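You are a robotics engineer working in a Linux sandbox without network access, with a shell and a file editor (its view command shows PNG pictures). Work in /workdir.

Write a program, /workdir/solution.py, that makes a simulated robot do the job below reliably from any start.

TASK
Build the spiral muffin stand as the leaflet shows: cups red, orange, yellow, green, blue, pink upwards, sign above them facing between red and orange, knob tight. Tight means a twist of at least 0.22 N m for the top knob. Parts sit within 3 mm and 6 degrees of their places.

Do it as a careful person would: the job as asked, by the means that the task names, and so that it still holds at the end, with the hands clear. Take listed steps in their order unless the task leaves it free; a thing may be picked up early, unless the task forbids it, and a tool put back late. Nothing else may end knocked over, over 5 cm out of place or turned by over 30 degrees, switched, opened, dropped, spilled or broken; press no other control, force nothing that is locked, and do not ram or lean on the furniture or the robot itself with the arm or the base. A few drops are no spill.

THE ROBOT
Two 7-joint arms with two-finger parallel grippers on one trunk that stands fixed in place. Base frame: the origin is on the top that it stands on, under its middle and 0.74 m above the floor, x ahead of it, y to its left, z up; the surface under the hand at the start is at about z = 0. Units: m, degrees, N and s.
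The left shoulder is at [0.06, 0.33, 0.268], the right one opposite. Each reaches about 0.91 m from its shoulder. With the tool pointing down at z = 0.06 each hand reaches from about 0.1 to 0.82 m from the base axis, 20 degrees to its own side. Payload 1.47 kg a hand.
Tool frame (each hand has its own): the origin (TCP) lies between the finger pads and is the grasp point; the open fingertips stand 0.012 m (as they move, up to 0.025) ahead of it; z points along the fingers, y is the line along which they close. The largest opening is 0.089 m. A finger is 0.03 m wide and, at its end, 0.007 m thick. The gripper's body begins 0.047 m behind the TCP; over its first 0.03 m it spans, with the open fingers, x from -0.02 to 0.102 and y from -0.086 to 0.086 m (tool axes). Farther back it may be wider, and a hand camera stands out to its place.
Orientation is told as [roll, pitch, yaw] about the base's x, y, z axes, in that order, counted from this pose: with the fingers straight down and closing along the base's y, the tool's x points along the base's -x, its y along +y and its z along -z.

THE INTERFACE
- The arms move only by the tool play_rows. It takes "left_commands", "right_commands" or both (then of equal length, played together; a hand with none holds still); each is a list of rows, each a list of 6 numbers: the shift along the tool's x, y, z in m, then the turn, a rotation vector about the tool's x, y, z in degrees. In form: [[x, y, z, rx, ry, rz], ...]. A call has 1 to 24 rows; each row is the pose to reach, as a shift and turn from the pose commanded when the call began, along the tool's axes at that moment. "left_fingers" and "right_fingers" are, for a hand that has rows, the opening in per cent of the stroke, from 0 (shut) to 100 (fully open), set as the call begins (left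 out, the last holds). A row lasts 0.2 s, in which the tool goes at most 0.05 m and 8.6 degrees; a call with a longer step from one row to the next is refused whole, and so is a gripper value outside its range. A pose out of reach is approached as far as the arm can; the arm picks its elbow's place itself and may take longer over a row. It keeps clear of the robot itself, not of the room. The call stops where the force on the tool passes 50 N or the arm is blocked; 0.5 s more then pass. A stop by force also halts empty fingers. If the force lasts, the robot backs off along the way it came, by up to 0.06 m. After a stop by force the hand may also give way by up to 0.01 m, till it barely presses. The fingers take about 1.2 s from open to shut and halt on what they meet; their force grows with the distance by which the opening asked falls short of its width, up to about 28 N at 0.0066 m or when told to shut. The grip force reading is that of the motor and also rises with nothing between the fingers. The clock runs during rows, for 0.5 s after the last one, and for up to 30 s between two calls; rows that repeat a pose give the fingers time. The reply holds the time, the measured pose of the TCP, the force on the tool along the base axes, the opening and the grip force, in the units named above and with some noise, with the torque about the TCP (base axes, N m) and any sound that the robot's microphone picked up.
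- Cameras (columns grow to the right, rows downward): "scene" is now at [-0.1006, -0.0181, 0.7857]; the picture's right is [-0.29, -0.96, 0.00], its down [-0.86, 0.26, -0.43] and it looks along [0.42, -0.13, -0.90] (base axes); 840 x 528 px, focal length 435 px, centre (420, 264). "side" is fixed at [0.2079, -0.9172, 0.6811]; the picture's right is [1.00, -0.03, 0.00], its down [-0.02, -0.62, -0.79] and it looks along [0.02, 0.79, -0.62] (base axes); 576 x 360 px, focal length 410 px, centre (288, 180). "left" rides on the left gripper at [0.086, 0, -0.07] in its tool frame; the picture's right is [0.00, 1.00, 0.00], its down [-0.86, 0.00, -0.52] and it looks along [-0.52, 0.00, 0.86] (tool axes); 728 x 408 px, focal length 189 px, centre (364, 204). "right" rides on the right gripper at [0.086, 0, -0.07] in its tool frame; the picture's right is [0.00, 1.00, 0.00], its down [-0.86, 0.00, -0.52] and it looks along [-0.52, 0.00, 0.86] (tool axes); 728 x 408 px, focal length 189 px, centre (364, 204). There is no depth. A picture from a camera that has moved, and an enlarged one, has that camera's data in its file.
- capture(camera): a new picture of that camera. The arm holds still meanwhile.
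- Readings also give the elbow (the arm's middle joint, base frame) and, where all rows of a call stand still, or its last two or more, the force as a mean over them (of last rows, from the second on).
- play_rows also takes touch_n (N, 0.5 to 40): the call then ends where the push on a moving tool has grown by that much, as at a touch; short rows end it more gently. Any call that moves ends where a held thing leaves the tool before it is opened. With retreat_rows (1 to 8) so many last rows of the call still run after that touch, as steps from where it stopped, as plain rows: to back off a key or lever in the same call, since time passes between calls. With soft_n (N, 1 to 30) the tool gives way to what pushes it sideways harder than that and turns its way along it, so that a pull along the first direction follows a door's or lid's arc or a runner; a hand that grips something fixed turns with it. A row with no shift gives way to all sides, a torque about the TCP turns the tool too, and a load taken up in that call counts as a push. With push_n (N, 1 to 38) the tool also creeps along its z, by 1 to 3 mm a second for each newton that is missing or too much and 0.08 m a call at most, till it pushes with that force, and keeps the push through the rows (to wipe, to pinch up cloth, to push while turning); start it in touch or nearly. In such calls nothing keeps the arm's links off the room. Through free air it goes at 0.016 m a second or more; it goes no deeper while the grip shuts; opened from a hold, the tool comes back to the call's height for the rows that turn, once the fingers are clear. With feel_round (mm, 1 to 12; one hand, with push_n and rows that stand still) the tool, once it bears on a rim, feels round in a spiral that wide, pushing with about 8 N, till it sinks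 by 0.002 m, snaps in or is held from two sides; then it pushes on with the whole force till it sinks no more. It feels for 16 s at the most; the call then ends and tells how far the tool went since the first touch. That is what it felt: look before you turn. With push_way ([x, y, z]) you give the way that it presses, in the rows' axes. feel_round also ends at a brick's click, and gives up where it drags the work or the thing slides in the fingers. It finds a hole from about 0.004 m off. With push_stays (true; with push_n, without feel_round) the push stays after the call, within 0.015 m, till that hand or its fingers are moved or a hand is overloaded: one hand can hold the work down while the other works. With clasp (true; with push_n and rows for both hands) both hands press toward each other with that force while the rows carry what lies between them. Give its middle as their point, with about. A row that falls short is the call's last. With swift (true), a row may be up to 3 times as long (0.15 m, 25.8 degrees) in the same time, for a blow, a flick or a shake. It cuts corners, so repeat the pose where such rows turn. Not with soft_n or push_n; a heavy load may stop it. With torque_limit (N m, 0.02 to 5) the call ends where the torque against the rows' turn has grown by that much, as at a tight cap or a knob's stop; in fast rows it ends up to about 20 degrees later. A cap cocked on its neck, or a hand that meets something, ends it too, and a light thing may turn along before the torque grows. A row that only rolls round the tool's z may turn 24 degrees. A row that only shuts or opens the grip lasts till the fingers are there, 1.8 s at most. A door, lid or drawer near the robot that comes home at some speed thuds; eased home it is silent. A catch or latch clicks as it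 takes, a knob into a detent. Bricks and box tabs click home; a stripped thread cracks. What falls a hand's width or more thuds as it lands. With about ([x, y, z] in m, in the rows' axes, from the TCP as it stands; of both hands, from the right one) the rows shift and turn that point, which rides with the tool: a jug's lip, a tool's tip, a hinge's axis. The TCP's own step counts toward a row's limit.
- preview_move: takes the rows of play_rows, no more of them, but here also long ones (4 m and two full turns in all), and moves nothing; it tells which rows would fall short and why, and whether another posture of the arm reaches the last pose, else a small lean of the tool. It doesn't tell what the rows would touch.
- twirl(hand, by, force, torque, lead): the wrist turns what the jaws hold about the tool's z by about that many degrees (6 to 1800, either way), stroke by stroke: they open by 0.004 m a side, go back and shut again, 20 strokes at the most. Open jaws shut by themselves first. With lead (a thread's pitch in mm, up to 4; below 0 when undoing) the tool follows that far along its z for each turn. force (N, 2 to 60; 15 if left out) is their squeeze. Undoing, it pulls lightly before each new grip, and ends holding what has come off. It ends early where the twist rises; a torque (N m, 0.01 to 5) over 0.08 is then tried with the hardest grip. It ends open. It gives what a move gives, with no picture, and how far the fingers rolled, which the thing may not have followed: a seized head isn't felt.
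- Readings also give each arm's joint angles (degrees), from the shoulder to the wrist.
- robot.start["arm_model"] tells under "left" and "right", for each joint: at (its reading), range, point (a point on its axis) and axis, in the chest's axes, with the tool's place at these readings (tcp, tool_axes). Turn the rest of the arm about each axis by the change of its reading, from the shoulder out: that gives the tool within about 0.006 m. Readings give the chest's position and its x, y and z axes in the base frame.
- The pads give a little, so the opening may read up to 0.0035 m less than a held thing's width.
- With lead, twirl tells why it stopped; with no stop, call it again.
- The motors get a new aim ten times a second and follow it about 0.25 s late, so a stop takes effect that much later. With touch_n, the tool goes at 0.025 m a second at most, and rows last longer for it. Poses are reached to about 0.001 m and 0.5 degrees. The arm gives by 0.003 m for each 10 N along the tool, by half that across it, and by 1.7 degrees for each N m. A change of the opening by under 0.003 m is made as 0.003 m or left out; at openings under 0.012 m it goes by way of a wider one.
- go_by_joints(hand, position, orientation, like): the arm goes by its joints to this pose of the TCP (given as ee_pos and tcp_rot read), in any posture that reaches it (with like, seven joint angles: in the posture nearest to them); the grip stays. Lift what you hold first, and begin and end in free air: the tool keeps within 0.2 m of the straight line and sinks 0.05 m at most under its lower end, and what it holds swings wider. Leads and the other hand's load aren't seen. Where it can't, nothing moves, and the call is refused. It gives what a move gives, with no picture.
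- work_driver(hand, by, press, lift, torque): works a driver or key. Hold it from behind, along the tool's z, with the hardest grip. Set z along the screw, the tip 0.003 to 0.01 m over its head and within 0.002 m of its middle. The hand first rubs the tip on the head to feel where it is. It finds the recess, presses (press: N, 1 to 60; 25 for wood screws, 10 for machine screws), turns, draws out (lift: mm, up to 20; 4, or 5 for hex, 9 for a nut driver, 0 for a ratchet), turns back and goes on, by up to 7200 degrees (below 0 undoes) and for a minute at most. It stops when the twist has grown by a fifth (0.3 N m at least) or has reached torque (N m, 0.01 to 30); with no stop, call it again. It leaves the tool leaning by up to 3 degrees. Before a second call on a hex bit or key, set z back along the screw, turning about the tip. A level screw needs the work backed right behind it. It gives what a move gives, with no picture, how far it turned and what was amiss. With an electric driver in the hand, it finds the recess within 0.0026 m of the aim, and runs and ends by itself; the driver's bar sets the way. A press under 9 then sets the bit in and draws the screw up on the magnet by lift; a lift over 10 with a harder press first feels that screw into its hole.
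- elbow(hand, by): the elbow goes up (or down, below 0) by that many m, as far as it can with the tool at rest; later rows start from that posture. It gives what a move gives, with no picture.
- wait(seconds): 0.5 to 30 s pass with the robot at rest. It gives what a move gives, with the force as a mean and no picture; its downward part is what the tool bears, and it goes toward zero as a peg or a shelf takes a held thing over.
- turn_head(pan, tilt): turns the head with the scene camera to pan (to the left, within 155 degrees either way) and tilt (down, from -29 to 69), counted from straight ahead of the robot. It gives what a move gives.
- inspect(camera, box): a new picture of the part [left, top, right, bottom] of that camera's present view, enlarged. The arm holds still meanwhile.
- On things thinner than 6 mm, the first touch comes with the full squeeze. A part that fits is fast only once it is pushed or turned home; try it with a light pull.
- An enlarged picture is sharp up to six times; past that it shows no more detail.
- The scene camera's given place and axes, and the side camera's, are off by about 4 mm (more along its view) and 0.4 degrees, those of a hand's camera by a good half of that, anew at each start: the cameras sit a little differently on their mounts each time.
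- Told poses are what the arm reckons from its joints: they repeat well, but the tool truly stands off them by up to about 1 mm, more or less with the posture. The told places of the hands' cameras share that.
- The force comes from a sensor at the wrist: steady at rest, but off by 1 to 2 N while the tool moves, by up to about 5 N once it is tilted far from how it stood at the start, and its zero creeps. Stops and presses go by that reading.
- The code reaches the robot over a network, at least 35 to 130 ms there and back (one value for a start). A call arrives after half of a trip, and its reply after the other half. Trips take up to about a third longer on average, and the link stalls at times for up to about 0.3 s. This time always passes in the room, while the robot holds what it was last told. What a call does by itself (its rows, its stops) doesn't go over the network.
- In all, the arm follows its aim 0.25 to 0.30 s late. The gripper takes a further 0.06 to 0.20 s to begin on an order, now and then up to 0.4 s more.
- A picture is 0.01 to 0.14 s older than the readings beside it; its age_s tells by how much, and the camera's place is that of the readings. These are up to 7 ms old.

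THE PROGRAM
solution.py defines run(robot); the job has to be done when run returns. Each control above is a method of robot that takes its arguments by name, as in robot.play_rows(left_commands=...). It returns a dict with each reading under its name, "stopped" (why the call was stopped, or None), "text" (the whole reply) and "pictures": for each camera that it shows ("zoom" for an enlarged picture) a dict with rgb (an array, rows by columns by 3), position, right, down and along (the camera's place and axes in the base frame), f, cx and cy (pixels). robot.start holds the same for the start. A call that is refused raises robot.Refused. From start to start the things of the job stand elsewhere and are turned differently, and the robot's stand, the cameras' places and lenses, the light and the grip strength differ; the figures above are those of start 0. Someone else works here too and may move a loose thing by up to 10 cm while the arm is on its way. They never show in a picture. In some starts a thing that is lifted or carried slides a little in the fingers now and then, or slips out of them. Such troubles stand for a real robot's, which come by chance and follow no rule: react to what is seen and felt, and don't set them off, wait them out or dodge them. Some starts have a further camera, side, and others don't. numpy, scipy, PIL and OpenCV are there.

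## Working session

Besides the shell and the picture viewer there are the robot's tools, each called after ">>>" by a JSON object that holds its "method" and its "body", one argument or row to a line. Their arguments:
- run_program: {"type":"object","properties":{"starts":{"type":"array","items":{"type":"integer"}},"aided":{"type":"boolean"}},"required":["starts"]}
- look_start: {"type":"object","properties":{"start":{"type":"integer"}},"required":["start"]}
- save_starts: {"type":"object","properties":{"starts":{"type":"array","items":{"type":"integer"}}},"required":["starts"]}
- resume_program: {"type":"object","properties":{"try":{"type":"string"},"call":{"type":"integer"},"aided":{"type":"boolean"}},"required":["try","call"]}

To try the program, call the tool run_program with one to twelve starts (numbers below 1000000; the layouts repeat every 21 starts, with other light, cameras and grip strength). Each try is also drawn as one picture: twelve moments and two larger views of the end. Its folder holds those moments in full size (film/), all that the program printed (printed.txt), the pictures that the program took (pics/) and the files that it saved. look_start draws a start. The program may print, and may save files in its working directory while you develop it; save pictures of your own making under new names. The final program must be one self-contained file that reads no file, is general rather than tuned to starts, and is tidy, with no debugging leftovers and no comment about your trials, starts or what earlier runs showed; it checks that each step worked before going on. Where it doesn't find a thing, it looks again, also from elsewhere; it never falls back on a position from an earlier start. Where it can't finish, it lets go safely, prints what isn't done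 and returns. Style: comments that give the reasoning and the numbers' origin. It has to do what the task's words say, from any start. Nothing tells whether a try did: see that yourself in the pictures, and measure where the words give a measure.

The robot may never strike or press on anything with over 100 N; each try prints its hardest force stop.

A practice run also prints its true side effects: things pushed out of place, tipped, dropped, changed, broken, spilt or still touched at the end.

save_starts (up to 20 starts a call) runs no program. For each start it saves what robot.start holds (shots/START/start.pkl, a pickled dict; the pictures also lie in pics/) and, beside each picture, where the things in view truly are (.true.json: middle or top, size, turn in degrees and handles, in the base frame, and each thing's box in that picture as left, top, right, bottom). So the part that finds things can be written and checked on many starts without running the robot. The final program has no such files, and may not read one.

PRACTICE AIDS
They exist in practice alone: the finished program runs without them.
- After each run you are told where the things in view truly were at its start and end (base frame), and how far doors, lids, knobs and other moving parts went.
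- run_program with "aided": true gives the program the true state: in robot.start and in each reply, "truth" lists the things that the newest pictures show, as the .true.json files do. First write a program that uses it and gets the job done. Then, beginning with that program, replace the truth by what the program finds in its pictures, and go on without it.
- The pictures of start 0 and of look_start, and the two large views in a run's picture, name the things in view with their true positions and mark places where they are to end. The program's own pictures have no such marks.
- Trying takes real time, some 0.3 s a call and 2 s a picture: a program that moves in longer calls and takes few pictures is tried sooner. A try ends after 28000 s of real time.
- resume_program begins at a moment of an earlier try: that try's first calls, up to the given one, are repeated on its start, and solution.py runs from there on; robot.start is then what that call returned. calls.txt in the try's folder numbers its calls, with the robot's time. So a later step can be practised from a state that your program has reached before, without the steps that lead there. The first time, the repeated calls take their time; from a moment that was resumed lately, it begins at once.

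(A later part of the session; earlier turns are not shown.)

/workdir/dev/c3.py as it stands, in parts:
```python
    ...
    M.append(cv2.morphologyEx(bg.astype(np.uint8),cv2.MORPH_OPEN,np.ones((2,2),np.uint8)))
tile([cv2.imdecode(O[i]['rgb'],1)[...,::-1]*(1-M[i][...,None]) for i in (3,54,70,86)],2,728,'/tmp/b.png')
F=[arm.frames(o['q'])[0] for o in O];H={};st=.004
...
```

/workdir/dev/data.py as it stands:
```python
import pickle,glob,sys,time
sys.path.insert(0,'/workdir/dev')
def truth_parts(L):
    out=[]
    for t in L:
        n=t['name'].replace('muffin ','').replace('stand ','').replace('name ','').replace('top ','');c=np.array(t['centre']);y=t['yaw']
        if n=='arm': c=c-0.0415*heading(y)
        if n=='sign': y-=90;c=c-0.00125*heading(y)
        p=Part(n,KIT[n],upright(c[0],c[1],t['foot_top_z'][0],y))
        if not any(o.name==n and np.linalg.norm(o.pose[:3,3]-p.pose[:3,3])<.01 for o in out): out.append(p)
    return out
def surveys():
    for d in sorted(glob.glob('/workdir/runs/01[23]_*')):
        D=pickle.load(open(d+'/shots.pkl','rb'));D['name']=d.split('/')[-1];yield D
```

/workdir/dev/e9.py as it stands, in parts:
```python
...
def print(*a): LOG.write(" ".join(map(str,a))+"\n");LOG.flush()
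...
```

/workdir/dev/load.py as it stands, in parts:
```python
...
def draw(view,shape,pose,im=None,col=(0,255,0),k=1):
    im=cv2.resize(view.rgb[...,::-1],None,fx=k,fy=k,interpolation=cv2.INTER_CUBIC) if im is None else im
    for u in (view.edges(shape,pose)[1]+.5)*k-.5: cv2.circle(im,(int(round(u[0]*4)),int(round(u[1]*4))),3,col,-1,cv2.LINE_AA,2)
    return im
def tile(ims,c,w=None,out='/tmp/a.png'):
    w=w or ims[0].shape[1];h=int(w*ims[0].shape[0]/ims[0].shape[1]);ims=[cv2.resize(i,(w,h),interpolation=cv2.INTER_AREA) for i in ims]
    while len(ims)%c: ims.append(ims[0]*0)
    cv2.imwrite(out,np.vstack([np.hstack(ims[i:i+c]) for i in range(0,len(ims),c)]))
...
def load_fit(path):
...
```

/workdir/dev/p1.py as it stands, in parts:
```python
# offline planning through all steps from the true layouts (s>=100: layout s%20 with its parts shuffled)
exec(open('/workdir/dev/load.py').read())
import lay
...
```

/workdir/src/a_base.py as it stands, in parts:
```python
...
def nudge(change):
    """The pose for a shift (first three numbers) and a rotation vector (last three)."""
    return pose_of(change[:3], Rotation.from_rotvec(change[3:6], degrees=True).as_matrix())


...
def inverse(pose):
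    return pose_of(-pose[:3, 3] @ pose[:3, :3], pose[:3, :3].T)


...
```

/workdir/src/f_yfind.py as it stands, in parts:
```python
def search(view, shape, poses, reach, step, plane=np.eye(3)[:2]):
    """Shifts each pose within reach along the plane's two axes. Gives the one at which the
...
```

View /tmp/a.png

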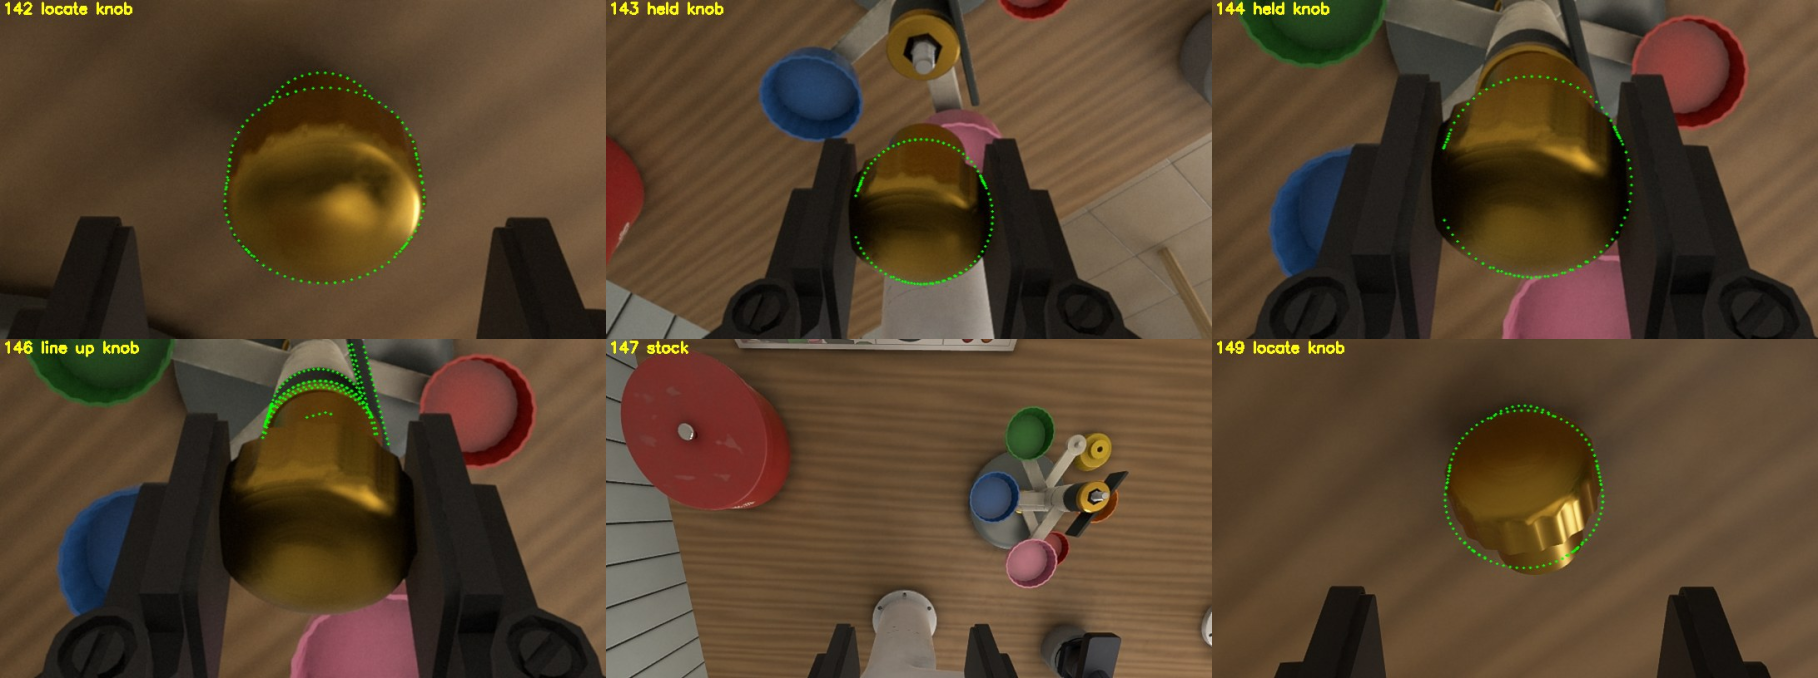

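```bash
cd /workdir; python - <<'E'
import glob,re
import numpy as np
for d in sorted(glob.glob('runs/027*')+glob.glob('runs/038*')):
    L=open(d+'/log.txt').read().splitlines()
    for i,l in enumerate(L):
        m=re.search(r'in hand (.*) \[(\S+) (\S+) (\S+) mm (\S+) (\S+) (\S+)\] (\S+)',l)
        if m:
            v=np.array(m.groups()[1:],float)
            if np.hypot(v[0],v[2])>2 or abs(v[4])>2.5 or v[6]<0.5:
                nxt=next((x for x in L[i:] if 'TROUBLE' in x or ' seat ' in x),'')
                print(d[5:],l[:100],'=>',nxt[12:80])
E
```

```text
027_start1  707.7 #515 in hand arm [0.17 -0.16 -0.58 mm 0.05 -15.60 -0.36] 0.6689 0.0293  => TROUBLE the arm has missed the post
027_start10  386.1 #263 in hand arm [0.21 0.25 1.12 mm -0.00 2.18 0.06] 0.4787 0.0293  => seat arm [-0.08 -0.12 0.18 mm 0.00 0.28 2.41] 0.6684 
027_start23  281.3 #202 in hand arm [0.33 1.45 0.15 mm 0.01 -0.02 0.01] 0.4005 0.03  => seat arm [-0.24 -0.13 0.47 mm -0.00 0.34 -0.28] 0.7513 
027_start23 1134.8 #824 in hand thin collar [2.99 -0.24 -3.64 mm 0.00 -1.24 0.00] 0.6539 0.0288  => seat thin collar [0.04 -0.34 -2.24 mm 0.00 0.08 0.04] 0.6023 
027_start28  188.8 #135 in hand arm [-0.03 0.31 1.58 mm 0.01 3.99 0.03] 0.3303 0.0292  => seat arm [0.02 -0.23 0.17 mm -0.00 0.81 1.03] 0.7781 
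027_start28  192.1 #137 in hand arm [-0.16 -0.01 -3.14 mm -0.01 16.58 0.10] 0.4547 0.0292  => seat arm [0.02 -0.23 0.17 mm -0.00 0.81 1.03] 0.7781 
038_start24  388.8 #272 in hand arm [-0.10 -0.11 0.46 mm 0.00 8.12 0.01] 0.6248 0.0293  => seat arm [0.02 -0.06 -0.37 mm 0.00 1.16 1.12] 0.7156 
038_start26  112.5 #86 in hand thick collar [-0.08 -0.35 -7.72 mm -0.00 20.05 0.00] 0.4919 0.0349  => seat thick collar [0.12 -0.20 0.01 mm -0.00 0.09 0.11] 0.9574 
038_start26  115.4 #88 in hand thick collar [-0.36 -0.84 5.27 mm 0.01 -20.44 0.00] 0.7827 0.0349  => seat thick collar [0.12 -0.20 0.01 mm -0.00 0.09 0.11] 0.9574 
038_start26  579.9 #409 in hand arm [-0.01 -1.20 -0.05 mm 0.01 -0.18 -0.06] 0.4757 0.0299  => seat arm [0.09 -0.01 -0.63 mm 0.00 0.39 2.09] 0.757 
038_start26  583.0 #411 in hand arm [-0.23 -0.27 -0.03 mm 0.01 -0.11 -0.07] 0.4639 0.0299  => seat arm [0.09 -0.01 -0.63 mm 0.00 0.39 2.09] 0.757 
038_start26  768.3 #543 in hand orange cup [-0.22 -0.62 -4.62 mm 0.00 -2.09 0.00] 0.4796 0.0576  => seat orange cup [-0.12 -0.16 -0.12 mm 0.05 1.08 0.00] 0.8755 
038_start26  771.5 #545 in hand orange cup [-2.91 -0.59 4.95 mm -0.00 2.31 0.00] 0.6083 0.0576  => seat orange cup [-0.12 -0.16 -0.12 mm 0.05 1.08 0.00] 0.8755 
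038_start32  618.9 #408 in hand arm [-0.09 -0.16 -3.51 mm -0.00 0.10 0.08] 0.2937 0.0296  => TROUBLE the arm is not seen in the fingers as it was gripped
038_start32  813.0 #546 in hand red cup [0.52 0.44 0.45 mm 0.03 -0.01 0.00] 0.4478 0.0556  => seat red cup [0.52 2.02 1.29 mm -0.71 0.69 0.00] 0.7879 
038_start32 1221.6 #859 in hand sign [-2.54 -0.17 -1.53 mm -0.02 0.01 -0.07] 0.6485 0.0328  => seat sign [-0.10 -0.02 -0.68 mm -0.00 0.09 0.11] 0.8394 
038_start36 1267.7 #860 in hand sign [-0.34 -0.91 -6.08 mm -0.01 -1.94 -0.26] 0.6846 0.0328  => seat sign [-0.21 -0.09 -0.39 mm -0.00 0.48 -2.67] 0.8039 
038_start37  287.5 #202 in hand arm [5.79 0.34 -0.96 mm 0.04 1.41 0.11] 0.4977 0.0292  => TROUBLE the arm has missed the post
038_start38  263.1 #188 in hand arm [2.48 0.23 -1.22 mm 0.00 -0.11 -0.11] 0.5839 0.03  => seat arm [0.01 -0.05 0.01 mm 0.00 1.08 -0.41] 0.6039 
038_start38  568.1 #404 in hand arm [0.11 0.60 -0.21 mm -0.01 0.06 -0.08] 0.4695 0.03  => seat arm [-0.02 -0.04 -0.74 mm -0.00 0.42 -0.55] 0.7561 
038_start38  994.8 #728 in hand sign [6.80 -0.52 -1.64 mm -0.02 -1.62 0.04] 0.5283 0.0329  => seat sign [-0.34 0.01 -0.19 mm 0.00 0.14 -0.25] 0.8552 
038_start46  395.5 #262 in hand arm [-0.04 -0.27 -0.70 mm 0.01 5.98 -0.00] 0.4873 0.0292  => seat arm [-0.67 -0.12 -0.16 mm -0.00 0.14 -1.25] 0.5116 
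038_start46  398.8 #264 in hand arm [-0.54 -0.22 0.03 mm 0.03 -0.00 -0.18] 0.4872 0.0292  => seat arm [-0.67 -0.12 -0.16 mm -0.00 0.14 -1.25] 0.5116 
038_start46  755.8 #527 in hand orange cup [-0.03 -0.09 -0.24 mm -0.01 0.05 -0.00] 0.4533 0.0564  => TROUBLE the orange cup does not go onto its peg
038_start46  995.3 #688 in hand green cup [0.01 -0.13 -0.26 mm 0.03 3.64 -0.00] 0.7976 0.0568  => seat green cup [-0.43 0.29 -0.85 mm 0.03 1.38 0.00] 0.8233 
038_start46 1253.6 #905 in hand knob [-0.10 -0.39 -7.78 mm -0.00 -25.99 -0.00] 0.6137 0.0332  => TROUBLE the knob does not get tight
038_start49  188.7 #138 in hand arm [0.14 -0.03 -0.46 mm 0.03 21.71 0.13] 0.5855 0.03  => seat arm [-0.01 0.27 0.08 mm 0.00 0.92 0.59] 0.789 
038_start49  684.4 #499 in hand yellow cup [0.44 -0.06 0.30 mm 0.02 -0.02 0.00] 0.4262 0.0562  => seat yellow cup [0.06 0.28 -0.51 mm -0.23 1.52 0.00] 0.8255 
038_start49  687.6 #501 in hand yellow cup [0.33 0.32 0.30 mm 0.01 -0.07 0.00] 0.3967 0.0562  => seat yellow cup [0.06 0.28 -0.51 mm -0.23 1.52 0.00] 0.8255 
038_start49  956.6 #731 in hand thin collar [3.00 -0.07 -2.36 mm -0.00 0.04 -0.00] 0.6483 0.0289  => seat thin collar [0.08 -0.03 -1.35 mm 0.00 0.12 0.02] 0.7135 
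```

```bash
cd /workdir; cat > dev/held.py <<'E'
# index of all in-hand fits: (run, file, name, change, score, width, first view?)
import glob,re,pickle,numpy as np,os
def held_index(runs):
    out=[]
    for d in sorted(sum((glob.glob('/workdir/runs/'+r+'*') for r in runs),[])):
        c=d+'/heldindex.pkl'
        if not os.path.exists(c):
            L=[l for l in open(d+'/log.txt') if re.search('in hand|PLAN',l)]
            F=[f for f in sorted(glob.glob(d+'/fit*.pkl')) if pickle.load(open(f,'rb'))['tag'].startswith('held')]
            R=[];k=0
            for l in L:
                if 'PLAN' in l: k=0;continue
                m=re.search(r'#(\d+) in hand (.*) \[(\S+) (\S+) (\S+) mm (\S+) (\S+) (\S+)\] (\S+) (\S+)',l);v=np.array(m.groups()[2:],float)
                R.append(dict(file=F[len(R)],call=int(m[1]),name=m[2],change=v[:6],score=v[6],width=v[7],k=k));k+=1
            pickle.dump(R,open(c,'wb'))
        out+=pickle.load(open(c,'rb'))
    return out
E
cat > /tmp/t4.py <<'E'
exec(open('/workdir/dev/load.py').read());exec(open('/workdir/dev/held.py').read())
H=held_index(['038']);print(len(H));ims=[]
for h in H:
    v=h['change']
    if np.hypot(v[0],v[2])>2 or abs(v[4])>2.5 or h['score']<.35:
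        D=load_fit(h['file']);view=D['views'][0];im=draw(view,D['shape'],D['pose'])
        im=draw(view,D['shape'],D['pose']@inverse(nudge(v*(.001,.001,.001,1,1,1))),im,(0,0,255))
        cv2.putText(im,'%s #%d x%.1f z%.1f p%.0f s%.2f'%(h['file'].split('start')[1][:2],h['call'],v[0],v[2],v[4],h['score']),(3,24),0,.8,(0,255,255),2);ims.append(im[:,:])
print(len(ims));tile(ims[:9],3,640);tile(ims[9:18],3,640,'/tmp/b.png')
E
python /tmp/t4.py
```

```text
393
16
```

View /tmp/a.png

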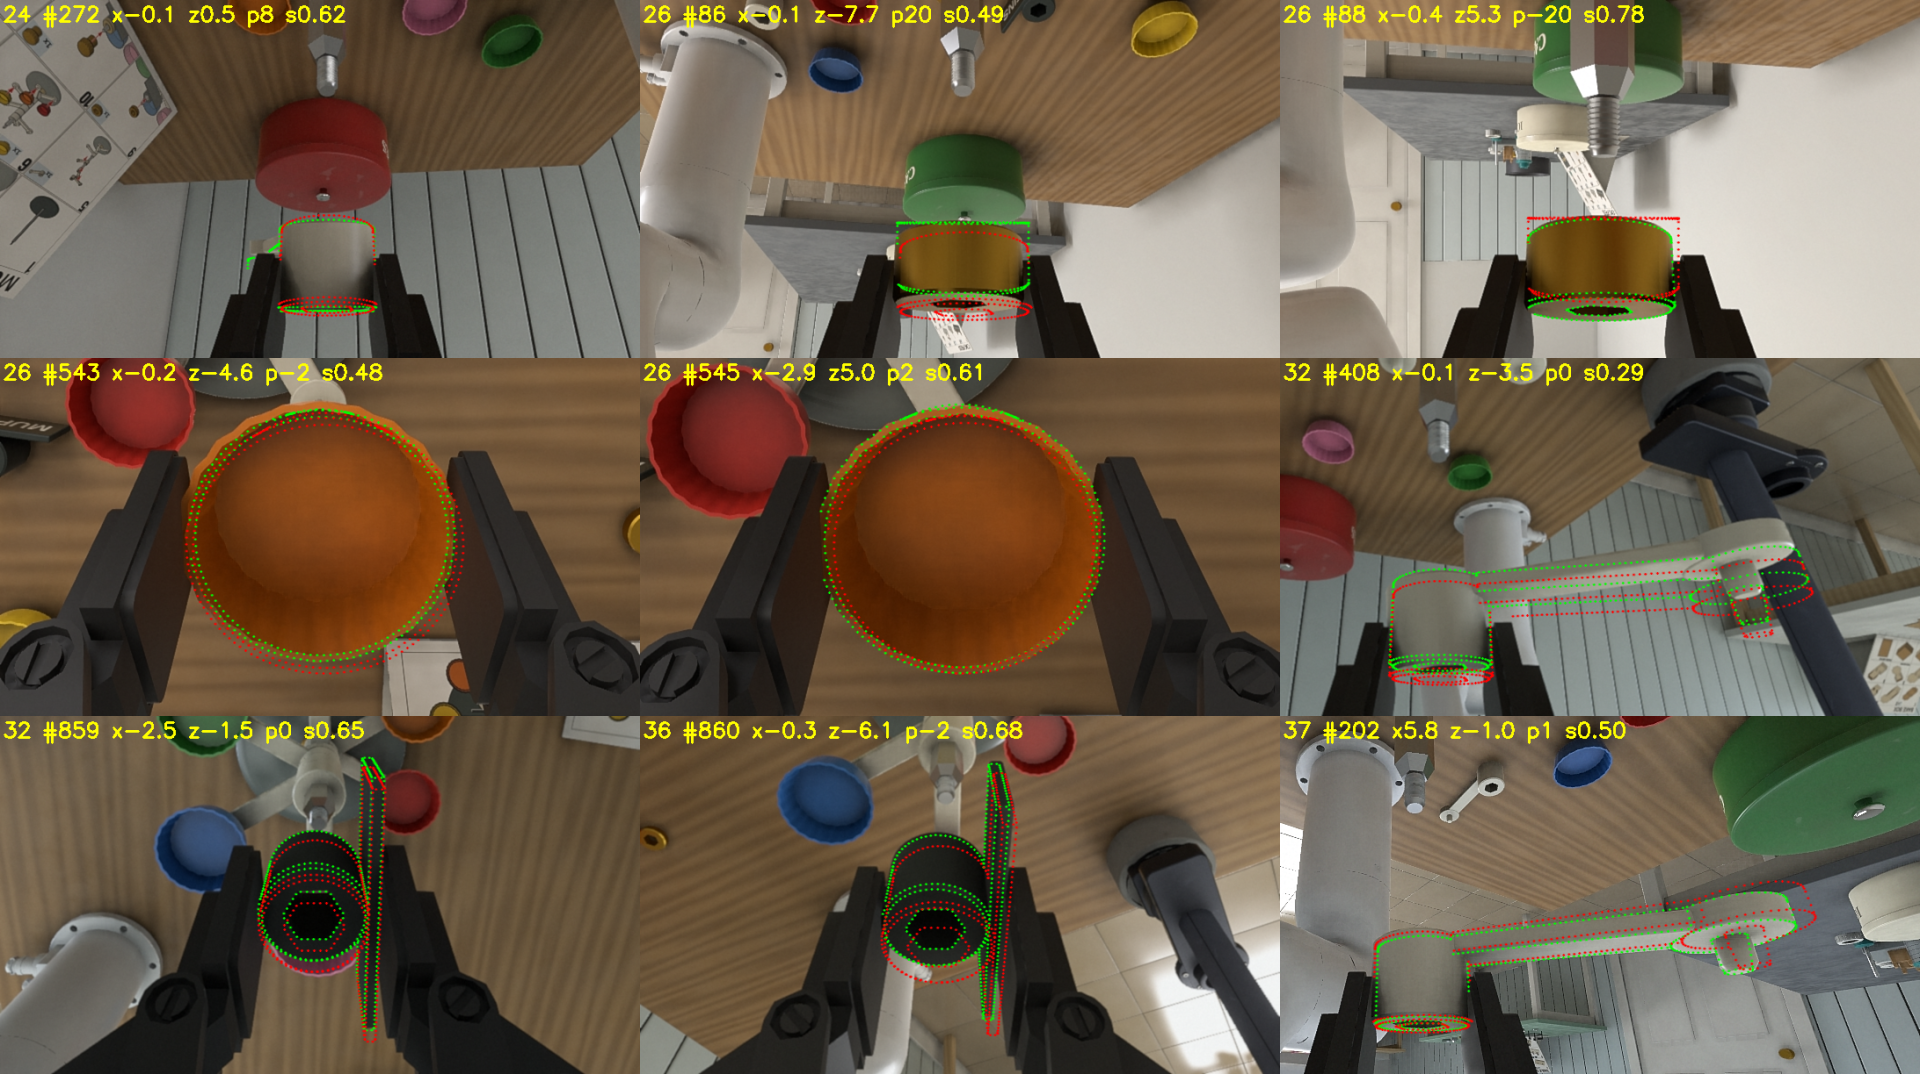

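View /tmp/b.png

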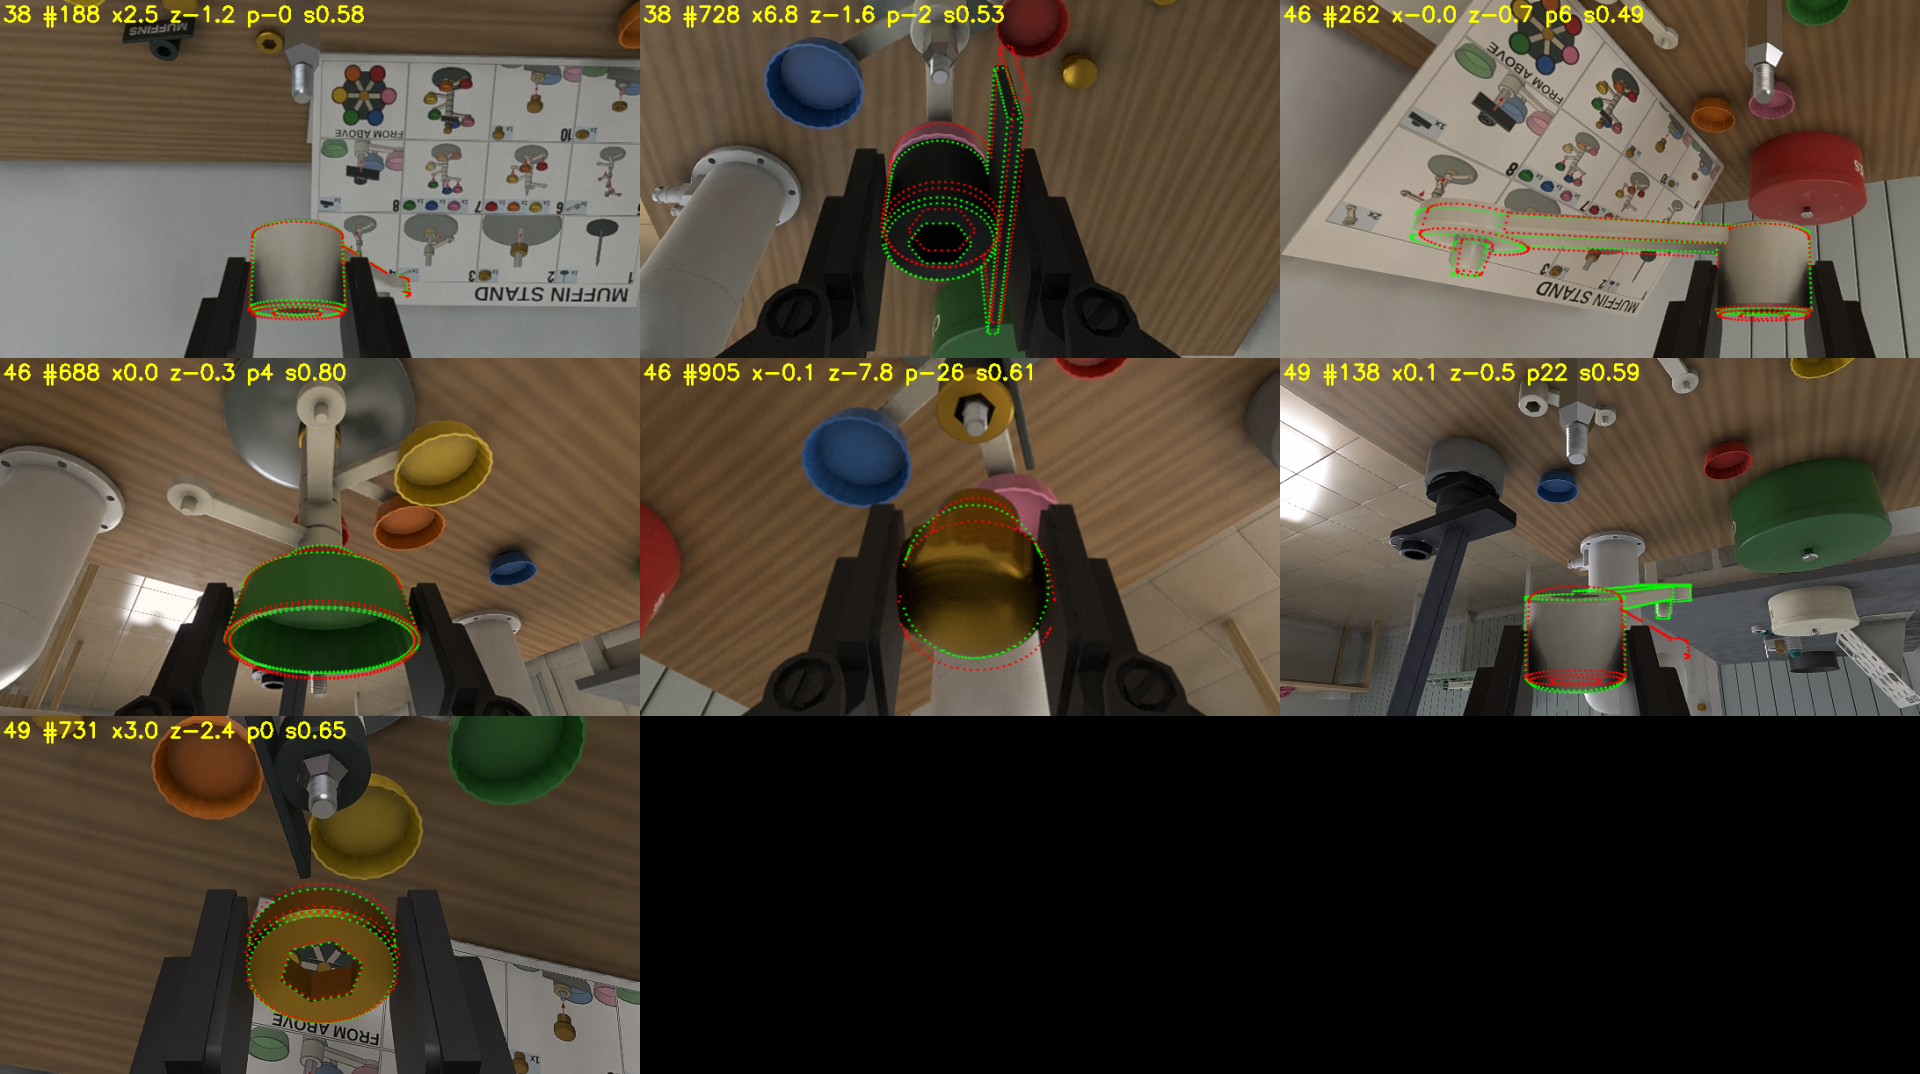

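```bash
cd /workdir; wc -l src/*.py; cat src/a_base.py src/b_shape.py src/c_parts.py
```

```text
    91 src/a_base.py
    94 src/b_shape.py
   199 src/c_parts.py
   124 src/d_arm.py
   233 src/e_room.py
   124 src/f_view.py
   185 src/f_yfind.py
   103 src/g_rig.py
   206 src/h_eyes.py
   280 src/i_plan.py
   405 src/j_job.py
  2044 total
import contextlib
import copy
import functools
import itertools
from dataclasses import dataclass

import cv2
import numpy as np
from scipy import ndimage
from scipy.spatial import ConvexHull
from scipy.spatial.transform import Rotation

# ---------------------------------------------------------------------------------------------
# Poses: 4 x 4 matrices in metres; angles are degrees unless a name or docstring says otherwise.
# ---------------------------------------------------------------------------------------------
HANDS = ("left", "right")
OTHER = {"left": "right", "right": "left"}
TOOL_DOWN = np.diag([-1.0, 1.0, -1.0])  # the tool's axes at roll = pitch = yaw = 0
UP = np.array([0.0, 0.0, 1.0])


def pose_of(position=(0, 0, 0), axes=np.eye(3)):
    pose = np.eye(4)
    pose[:3, :3], pose[:3, 3] = axes, position
    return pose


def turn(axis, angle):
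    return Rotation.from_euler(axis, angle, degrees=True).as_matrix()


def upright(x, y, z, yaw):
    return pose_of((x, y, z), turn("z", yaw))


def nudge(change):
    """The pose for a shift (first three numbers) and a rotation vector (last three)."""
    return pose_of(change[:3], Rotation.from_rotvec(change[3:6], degrees=True).as_matrix())


def change_of(pose):
    return np.r_[pose[:3, 3], Rotation.from_matrix(pose[:3, :3]).as_rotvec(degrees=True)]


def shifted(pose, shift):
    return pose_of(pose[:3, 3] + shift, pose[:3, :3])


def inverse(pose):
    return pose_of(-pose[:3, 3] @ pose[:3, :3], pose[:3, :3].T)


def apply(pose, points):
    return np.asarray(points) @ pose[:3, :3].T + pose[:3, 3]


def yaw_of(pose):
    return np.degrees(np.arctan2(pose[1, 0] - pose[0, 1], pose[0, 0] + pose[1, 1]))


def lean_of(pose):
    return np.degrees(np.arccos(np.clip(pose[2, 2], -1, 1)))


def wrap(angle, period=360.0):
    return (angle + period / 2) % period - period / 2


def heading(angle):
    angle = np.radians(angle)
    return np.stack([np.cos(angle), np.sin(angle), np.zeros_like(angle)], -1)


def unit(vectors):
    return vectors / np.maximum(np.linalg.norm(vectors, axis=-1, keepdims=True), 1e-12)


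def distance(a, b):
    """How far two poses are shifted and turned against each other."""
    return np.linalg.norm(change_of(inverse(a) @ b).reshape(2, 3), axis=1)


def alike(a, b, within):
    """Whether poses differ by less than this in place, and in their axes at 0.1 m from it."""
    return np.abs((a - b) * (0.1, 0.1, 0.1, 1)).max((-2, -1)) < within


def apart(a, b):
    """The level distance between two poses."""
    return np.linalg.norm(a[:2, 3] - b[:2, 3])


# ---------------------------------------------------------------------------------------------
# Shapes: the edges that a camera can see of a thing, and the convex solids that hide them.
# ---------------------------------------------------------------------------------------------
class Shape:
    """A thing in its own frame, built from convex solids. Sizes are given in millimetres."""

    def __init__(self, spacing=1.5):
        self.spacing = spacing
        self.points, self.tangents = np.empty((0, 3)), np.empty((0, 3))
        self.planes, self.firsts = np.empty((0, 4)), []  # all solids' faces, and each solid's first
        self.cones, self.rounded = [], np.empty(0, bool)

    def _add_edge(self, points, tangents, rounded=False):
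        self.points, self.rounded = np.r_[self.points, points / 1000], np.r_[self.rounded, np.full(len(points), rounded)]
        self.tangents = np.r_[self.tangents, unit(tangents)]

    def _add_solid(self, corners):
        planes = np.unique(ConvexHull(corners / 1000).equations.round(7), axis=0)
        planes[:, 3] += 0.00012  # a little smaller, so that a solid does not hide its own edges
        self.firsts.append(len(self.planes))
        self.planes = np.r_[self.planes, planes]

    def line(self, a, b):
        count = int(np.linalg.norm(b - a) / self.spacing)
        share = (np.arange(count)[:, None] + 0.5) / max(count, 1)
        self._add_edge(a + share * (b - a), np.tile(b - a, (count, 1)))
        return self

    def outline(self, corners):
        for a, b in zip(corners, np.roll(corners, 1, 0)):
            self.line(a, b)
        return self

    def circle(self, radius, z, x=0.0, rounded=False):
        angles = np.linspace(0, 360, int(2 * np.pi * radius / self.spacing), endpoint=False)
        self._add_edge(heading(angles) * radius + (x, 0, z), heading(angles + 90), rounded)
        return self

    def turned(self, profile, x=0.0, dome=np.inf):
        """A convex solid of revolution from its (radius, height) corners, lowest first. Corners
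        higher than dome are rounded: they show only as part of the outline."""
        ring = heading(np.arange(0, 360, 15.0))
        self._add_solid(np.concatenate([ring * radius + (x, 0, z) for radius, z in profile]))
        for radius, z in profile:
            self.circle(radius, z, x, z > dome)
        self.cones += [np.r_[x, low, high] / 1000 for low, high in zip(profile, profile[1:])]
        return self

    def prism(self, low, high):
        self._add_solid(np.r_[low, high])
        for a, b in zip(low, high):
            self.line(a, b)
        return self.outline(low).outline(high)

    def box(self, xs, ys, zs):
        plan = [(xs[0], ys[0]), (xs[1], ys[0]), (xs[1], ys[1]), (xs[0], ys[1])]
        return self.prism(*(np.c_[plan, np.full(4, float(z))] for z in zs))

    def hides(self, points, eye):
        """Which points lie behind or inside this thing, seen from the eye (own frame)."""
        start = self.planes[:, :3] @ points.T + self.planes[:, 3:]
        slope = (self.planes @ np.r_[eye, 1])[:, None] - start
        crossing = -start / np.where(np.abs(slope) < 1e-12, 1e-12, slope)
        enters = np.maximum.reduceat(np.where(slope < 0, crossing, 0), self.firsts)
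        leaves = np.minimum.reduceat(np.where(slope >= 0, crossing, 1), self.firsts)
        return (enters.clip(0) < leaves.clip(None, 1)).any(0)

    def edges(self, eye):
        """Points and directions of the edges and round flanks that the eye sees (own frame)."""
        soft, shown = self.points[self.rounded], ~self.rounded
        if len(soft):
            shown[self.rounded] = ~self.hides(soft + 0.005 * unit(soft - eye), eye)
        points, tangents = [self.points[shown]], [self.tangents[shown]]
        for x, r0, z0, r1, z1 in self.cones:
            count = int(1000 * np.hypot(r1 - r0, z1 - z0) / self.spacing)
            reach = max(np.hypot(eye[0] - x, eye[1]), 1e-9)
            # The sight line grazes a cone where its radius, carried on to the eye's height,
            # is the eye's distance from the axis times the cosine of the angle between them.
            cosine = (r0 + (r1 - r0) * (eye[2] - z0) / (z1 - z0)) / reach
            for side in (-1, 1) if count and abs(cosine) < 1 else ():
                out = heading(np.degrees(np.arctan2(eye[1], eye[0] - x) + side * np.arccos(cosine)))
                a, b = out * r0 + (x, 0, z0), out * r1 + (x, 0, z1)
                points.append(a + (np.arange(count)[:, None] + 0.5) / count * (b - a))
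                tangents.append(np.tile(unit(b - a), (count, 1)))
        points, tangents = np.concatenate(points), np.concatenate(tangents)
        seen = ~self.hides(points, eye)
        return points[seen], tangents[seen]


def hexagon(across_flats, z, yaw=0.0):
    """Corners of a hexagon with a flat facing along yaw."""
    return heading(np.arange(30, 390, 60.0) + yaw) * across_flats / np.sqrt(3) + (0, 0, z)



# ---------------------------------------------------------------------------------------------
# The kit. Sizes were measured in enlarged pictures of the parts and between the fingers. A
# part's frame lies in the middle of its underside, with x along an arm or out of the sign's face.
# ---------------------------------------------------------------------------------------------
POST_FLATS, HOLE_FLATS = 14.0, 14.4  # mm across the flats: 0.2 mm and 3 degrees of play
POST_SHOULDER, POST_TIP = 0.223, 0.243  # where the full hexagon ends, and the stud on top of it
FOOT_TOP = 0.022
PEG_OUT, PEG_SEAT = 0.085, 0.0065  # a cup's place on its arm
COLOURS = ("red", "orange", "yellow", "green", "blue", "pink")


@dataclass(eq=False)
class Kind:
    shape: Shape
    bulk: list  # upright cylinders that enclose it: x, y, radius, height in mm
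    height: float  # of the piece that the fingers hold
    width: float = 0.0  # between the fingers
    floor: float = 0.002  # the fingers stay this far over its underside
    period: float = 0.0  # the turn after which it looks the same; 0 if it is round
    middle: float = 0.0  # x of the middle between the fingers
    fallen: "Part" = None  # for a kind that has fallen over: the upright kind, as it lies in this frame
    tipped: np.ndarray = None  # and this frame's pose on the table from which it drops back


def ring_shape(radius, height, chamfer, hole_yaw=0.0):
    profile = [(radius, chamfer), (radius, height - chamfer), (radius - chamfer, height)]
    return Shape().turned(profile).outline(hexagon(HOLE_FLATS, height, hole_yaw))


def post_shape():
    shape = Shape().prism(hexagon(POST_FLATS, 22), hexagon(POST_FLATS, 223))
    shape.prism(hexagon(POST_FLATS, 223), hexagon(8.8, 229.3))
    return shape.turned([(4, 229.3), (4, 240), (3, 243)])


POST = Kind(post_shape(), [(0, 0, 8.1, 243)], POST_TIP, POST_FLATS / 1000, period=60)
FOOT = Kind(Shape(6).turned([(82, 0), (82, 13)]),
            [(0, 0, 82, 15), (0, 0, 65, 19), (0, 0, 40, 22)], FOOT_TOP)
THICK = Kind(ring_shape(18, 18, 0.9), [(0, 0, 18, 18)], 0.018, 0.036, period=60)
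THIN = Kind(ring_shape(15, 8, 0.6), [(0, 0, 15, 8)], 0.008, 0.030, period=60)
ARM = Kind(ring_shape(14.9, 26, 1).box((12, 75), (-8, 8), (0, 5.8))
           .turned([(13, 0), (13, 7)], 85).turned([(3.8, 7), (2.9, 16)], 85),
           [(0, 0, 15, 26), (85, 0, 13, 7), (85, 0, 4, 16)] + [(x, 0, 9, 6) for x in range(20, 75, 12)],
           0.026, 0.030, floor=0.009, period=360)  # held above its bar, so from any side
ARM_END = Kind(ARM.shape, ARM.bulk, 0.007, 0.026, floor=0.0015, period=360, middle=PEG_OUT)  # held by its disc
SIGN = Kind(ring_shape(14.9, 26, 1, 30).box((14.5, 17.5), (-38, 38), (0, 26)),
            [(0, 0, 15, 26)] + [(16, y, 5, 26) for y in range(-36, 37, 12)],
            0.026, 0.0325, floor=0.009, period=360, middle=0.00125)
CUP = Kind(Shape().turned([(13, 0), (13, 10)]).turned([(25.5, 10.5), (28.7, 28)]).circle(27.3, 28),
           [(0, 0, 29, 28)], 0.028, 0.0575, floor=0.010)
KNOB = Kind(Shape().turned([(11, 0), (11, 16.5)])
            .turned([(17, 16.5), (17, 27), (15.5, 29.7), (12, 31.8), (7, 32.8)], dome=26),
            [(0, 0, 17, 33)], 0.0275, 0.034, floor=0.007)
TIN = Kind(Shape(6).turned([(99, 0), (99, 86)]), [(0, 0, 103, 92), (0, 0, 16, 115)], 0.086)
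KIT = {"foot": FOOT, "thick collar": THICK, "arm": ARM, "sign": SIGN, "thin collar": THIN, "knob": KNOB,
       **{colour + " cup": CUP for colour in COLOURS}, "red tin": TIN, "green tin": TIN}


@dataclass(eq=False)
class Part:
    name: str
    kind: Kind
    pose: np.ndarray

    def solids(self):
        """Its bulk as the planner's solids (see gap_to)."""
        bulk = np.array(self.kind.bulk) / 1000
        middles = apply(self.pose, bulk * (1, 1, 0, 0.5) @ np.eye(4)[:, [0, 1, 3]])
        radius, half, cosine, sine = bulk[:, 2], bulk[:, 3] / 2, abs(self.pose[2, 2]), np.hypot(*self.pose[:2, 2])
        return np.c_[middles, np.minimum(radius + half * sine, np.hypot(radius, half)), half * cosine + radius * sine, 0 * half]


class Group:
    """Parts that stand firmly together, as one shape in the given frame."""

    def __init__(self, parts, frame):
        self.members = [(part.kind.shape, inverse(frame) @ part.pose) for part in parts]
        self.points = np.concatenate([apply(pose, shape.points) for shape, pose in self.members])

    def hides(self, points, eye):
        return np.any([shape.hides(apply(inverse(pose), points), apply(inverse(pose), eye)) for shape, pose in self.members], 0)

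    def edges(self, eye):
        found = []
        for shape, pose in self.members:
            points, tangents = shape.edges(apply(inverse(pose), eye))
            edges = np.c_[apply(pose, points), tangents @ pose[:3, :3].T]
            for other, place in self.members:
                if place is not pose:
                    edges = edges[~other.hides(apply(inverse(place), edges[:, :3]), apply(inverse(place), eye))]
            found.append(edges)
        return np.hsplit(np.concatenate(found), 2)


def fallen_kind(kind, lean, roll, spin=0.0):
    """A kind as it lies after a fall: spun about its own axis, then leaning by lean about y. Held
    along y, rolled back by roll and let go on the table, it drops upright or onto its side."""
    def grounded(shape, pose):
        return shifted(pose, -apply(pose, shape.points)[:, 2].min() * UP)

    axes = turn("y", -lean) @ turn("z", spin)
    part = Part("", kind, grounded(kind.shape, pose_of(-axes[:, 2] * kind.height / 2, axes)))
    shape, bulk = Group([part], np.eye(4)), [(x, y, r, z + half) for x, y, z, r, half, _ in 1000 * part.solids()]
    return Kind(shape, bulk, shape.points[:, 2].max(), kind.width, period=0 if lean == 180 else 360,
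                fallen=part, tipped=grounded(shape, pose_of(axes=turn("y", roll))))


# The ways in which each kind can lie, from its shape. The wrist allows a roll of 100 degrees at
# most, so what lies upside down comes upright by way of its side.
FALLS = {ARM: [(90, 60, 91.3), (90, 60, -91.3), (188, 85)], CUP: [(80, 55), (180, 100)],
         KNOB: [(90, 80), (70, 60), (180, 90)], THICK: [(90, 55)], THIN: [(90, 55)]}
FALLEN = {kind: [fallen_kind(kind, *fall) for fall in falls] for kind, falls in FALLS.items()}


# ---------------------------------------------------------------------------------------------
# The gripper, in its tool frame, from the robot's data and from side views.
# ---------------------------------------------------------------------------------------------
STROKE = 0.0887
PAD_HALF = 0.016
TILTS = (-62, 38)  # the hand leans so far over the table: any further, and its block or its camera would touch


def tip_ahead(opening):
    """How far the fingertips stand ahead of the TCP: they swing on 55 mm links as they shut."""
    return np.sqrt(0.055 ** 2 - (0.0355 - (STROKE - opening) / 2) ** 2) - 0.030


@functools.cache
def hand_boxes(opening):
    """The hand as boxes (x, y and z ranges in mm): body, block, camera, strut, plug, flange, fingers."""
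    boxes = [((-20, 29), (-50, 50), (-80, -48)), ((-37, 37), (-50, 50), (-152, -80)),
             ((-56, -32), (-16, 16), (-120, -83)), ((72, 108), (-13, 13), (-100, -66)),
             ((37, 80), (-8, 8), (-130, -95)), ((-15, 15), (-55, 55), (-175, -152)), ((-38, 38), (-38, 38), (-240, -152))]
    pad, tip = 500 * opening, 1000 * tip_ahead(opening)
    for thick, back, front in ((7, 9, 0), (14, 36, 9), (34, 60, 36), (44, 110, 60)):
        for side in (-1, 1):
            boxes.append(((-16, 16), sorted((side * pad, side * (pad + thick))), (tip - back, tip - front)))
    return boxes


@functools.cache
def hand_shape(opening):
    """What of the hand can stand in its own camera's view: the body and the fingers."""
    shape, boxes = Shape(50), hand_boxes(opening)
    for box in boxes[:1] + boxes[-8:]:
        shape.box(*box)
    return shape


@functools.cache
def hand_balls(opening):
    """The hand as balls (x, y, z, radius) that fill its boxes and bulge a little towards the edges."""
    balls = []
    for box in np.array(hand_boxes(opening)):
        radius = np.diff(box).min() / 2
        steps = [np.linspace(low + radius, high - radius, int(np.ceil((high - low) / radius / 1.4 - 0.5)))
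                 for low, high in box]
        balls += [(*centre, radius + min(0.2 * radius, 3)) for centre in itertools.product(*steps)]
    return np.array(balls) / 1000


def tool_axes(azimuth, tilt):
    """The fingers lean by tilt towards azimuth, with the camera behind them."""
    return turn("z", azimuth) @ turn("y", -tilt) @ TOOL_DOWN


def grasp_of(kind, azimuth, tilt):
    """The tool's pose in a part's frame. The part's top meets the pads' middle line, as deep as
    its floor allows; where that is less than 4 mm, it lies nearer to the pads' lower corner."""
    axes = tool_axes(azimuth, tilt)
    sine, cosine = np.sin(np.radians(tilt)), np.cos(np.radians(tilt))
    depth = (kind.height - kind.floor - PAD_HALF * abs(sine)) / cosine
    aside = (0.004 - depth) * cosine / sine if depth < 0.004 else 0.0
    held = (aside, 0, tip_ahead(kind.width) - max(depth, 0.004))
    return pose_of((kind.middle, 0, kind.height) - axes @ held, axes)


@functools.cache
def fallen_grasp_of(kind, azimuth, tilt):
    """The same for a fallen kind, or None. The pads cover as much as they can of its upper part, yet
    stay 2 mm off the table, also once it is rolled, and 2.5 mm off an arm's bar on their way down."""
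    axes, points, own = tool_axes(azimuth, tilt), kind.shape.points, kind.fallen.kind
    band = apply(kind.fallen.pose, np.outer(np.linspace(max(own.floor, own.height - 0.014), own.height, 8), UP))
    offsets = np.mgrid[-18:19, :1, :20].reshape(3, -1).T / 1000
    tips = band.mean(0) + offsets @ axes.T

    def depths(points):
        local = (points - tips[:, None]) @ axes
        return np.minimum(PAD_HALF - np.abs(local[..., 0]), -local[..., 2])

    corners = tips[:, None] + PAD_HALF * np.outer((-1, 1), axes[:, 0])
    clear = np.minimum(corners[..., 2], apply(kind.tipped, corners)[..., 2]).min(1) > 0.002
    beside = points[np.abs(np.abs(points[:, 1]) - kind.width / 2 - 0.012) < 0.01]
    for below in np.arange(0, 0.03, 0.003):
        clear &= (depths(beside - below * UP) < -0.0025).all(1)
    cover = clear * depths(band).clip(0, 0.005).mean(1) - 0.01 * np.linalg.norm(offsets, axis=1)
    return pose_of(tips[cover.argmax()] - tip_ahead(kind.width) * axes[:, 2], axes) if cover.max() > 0.0018 else None
```

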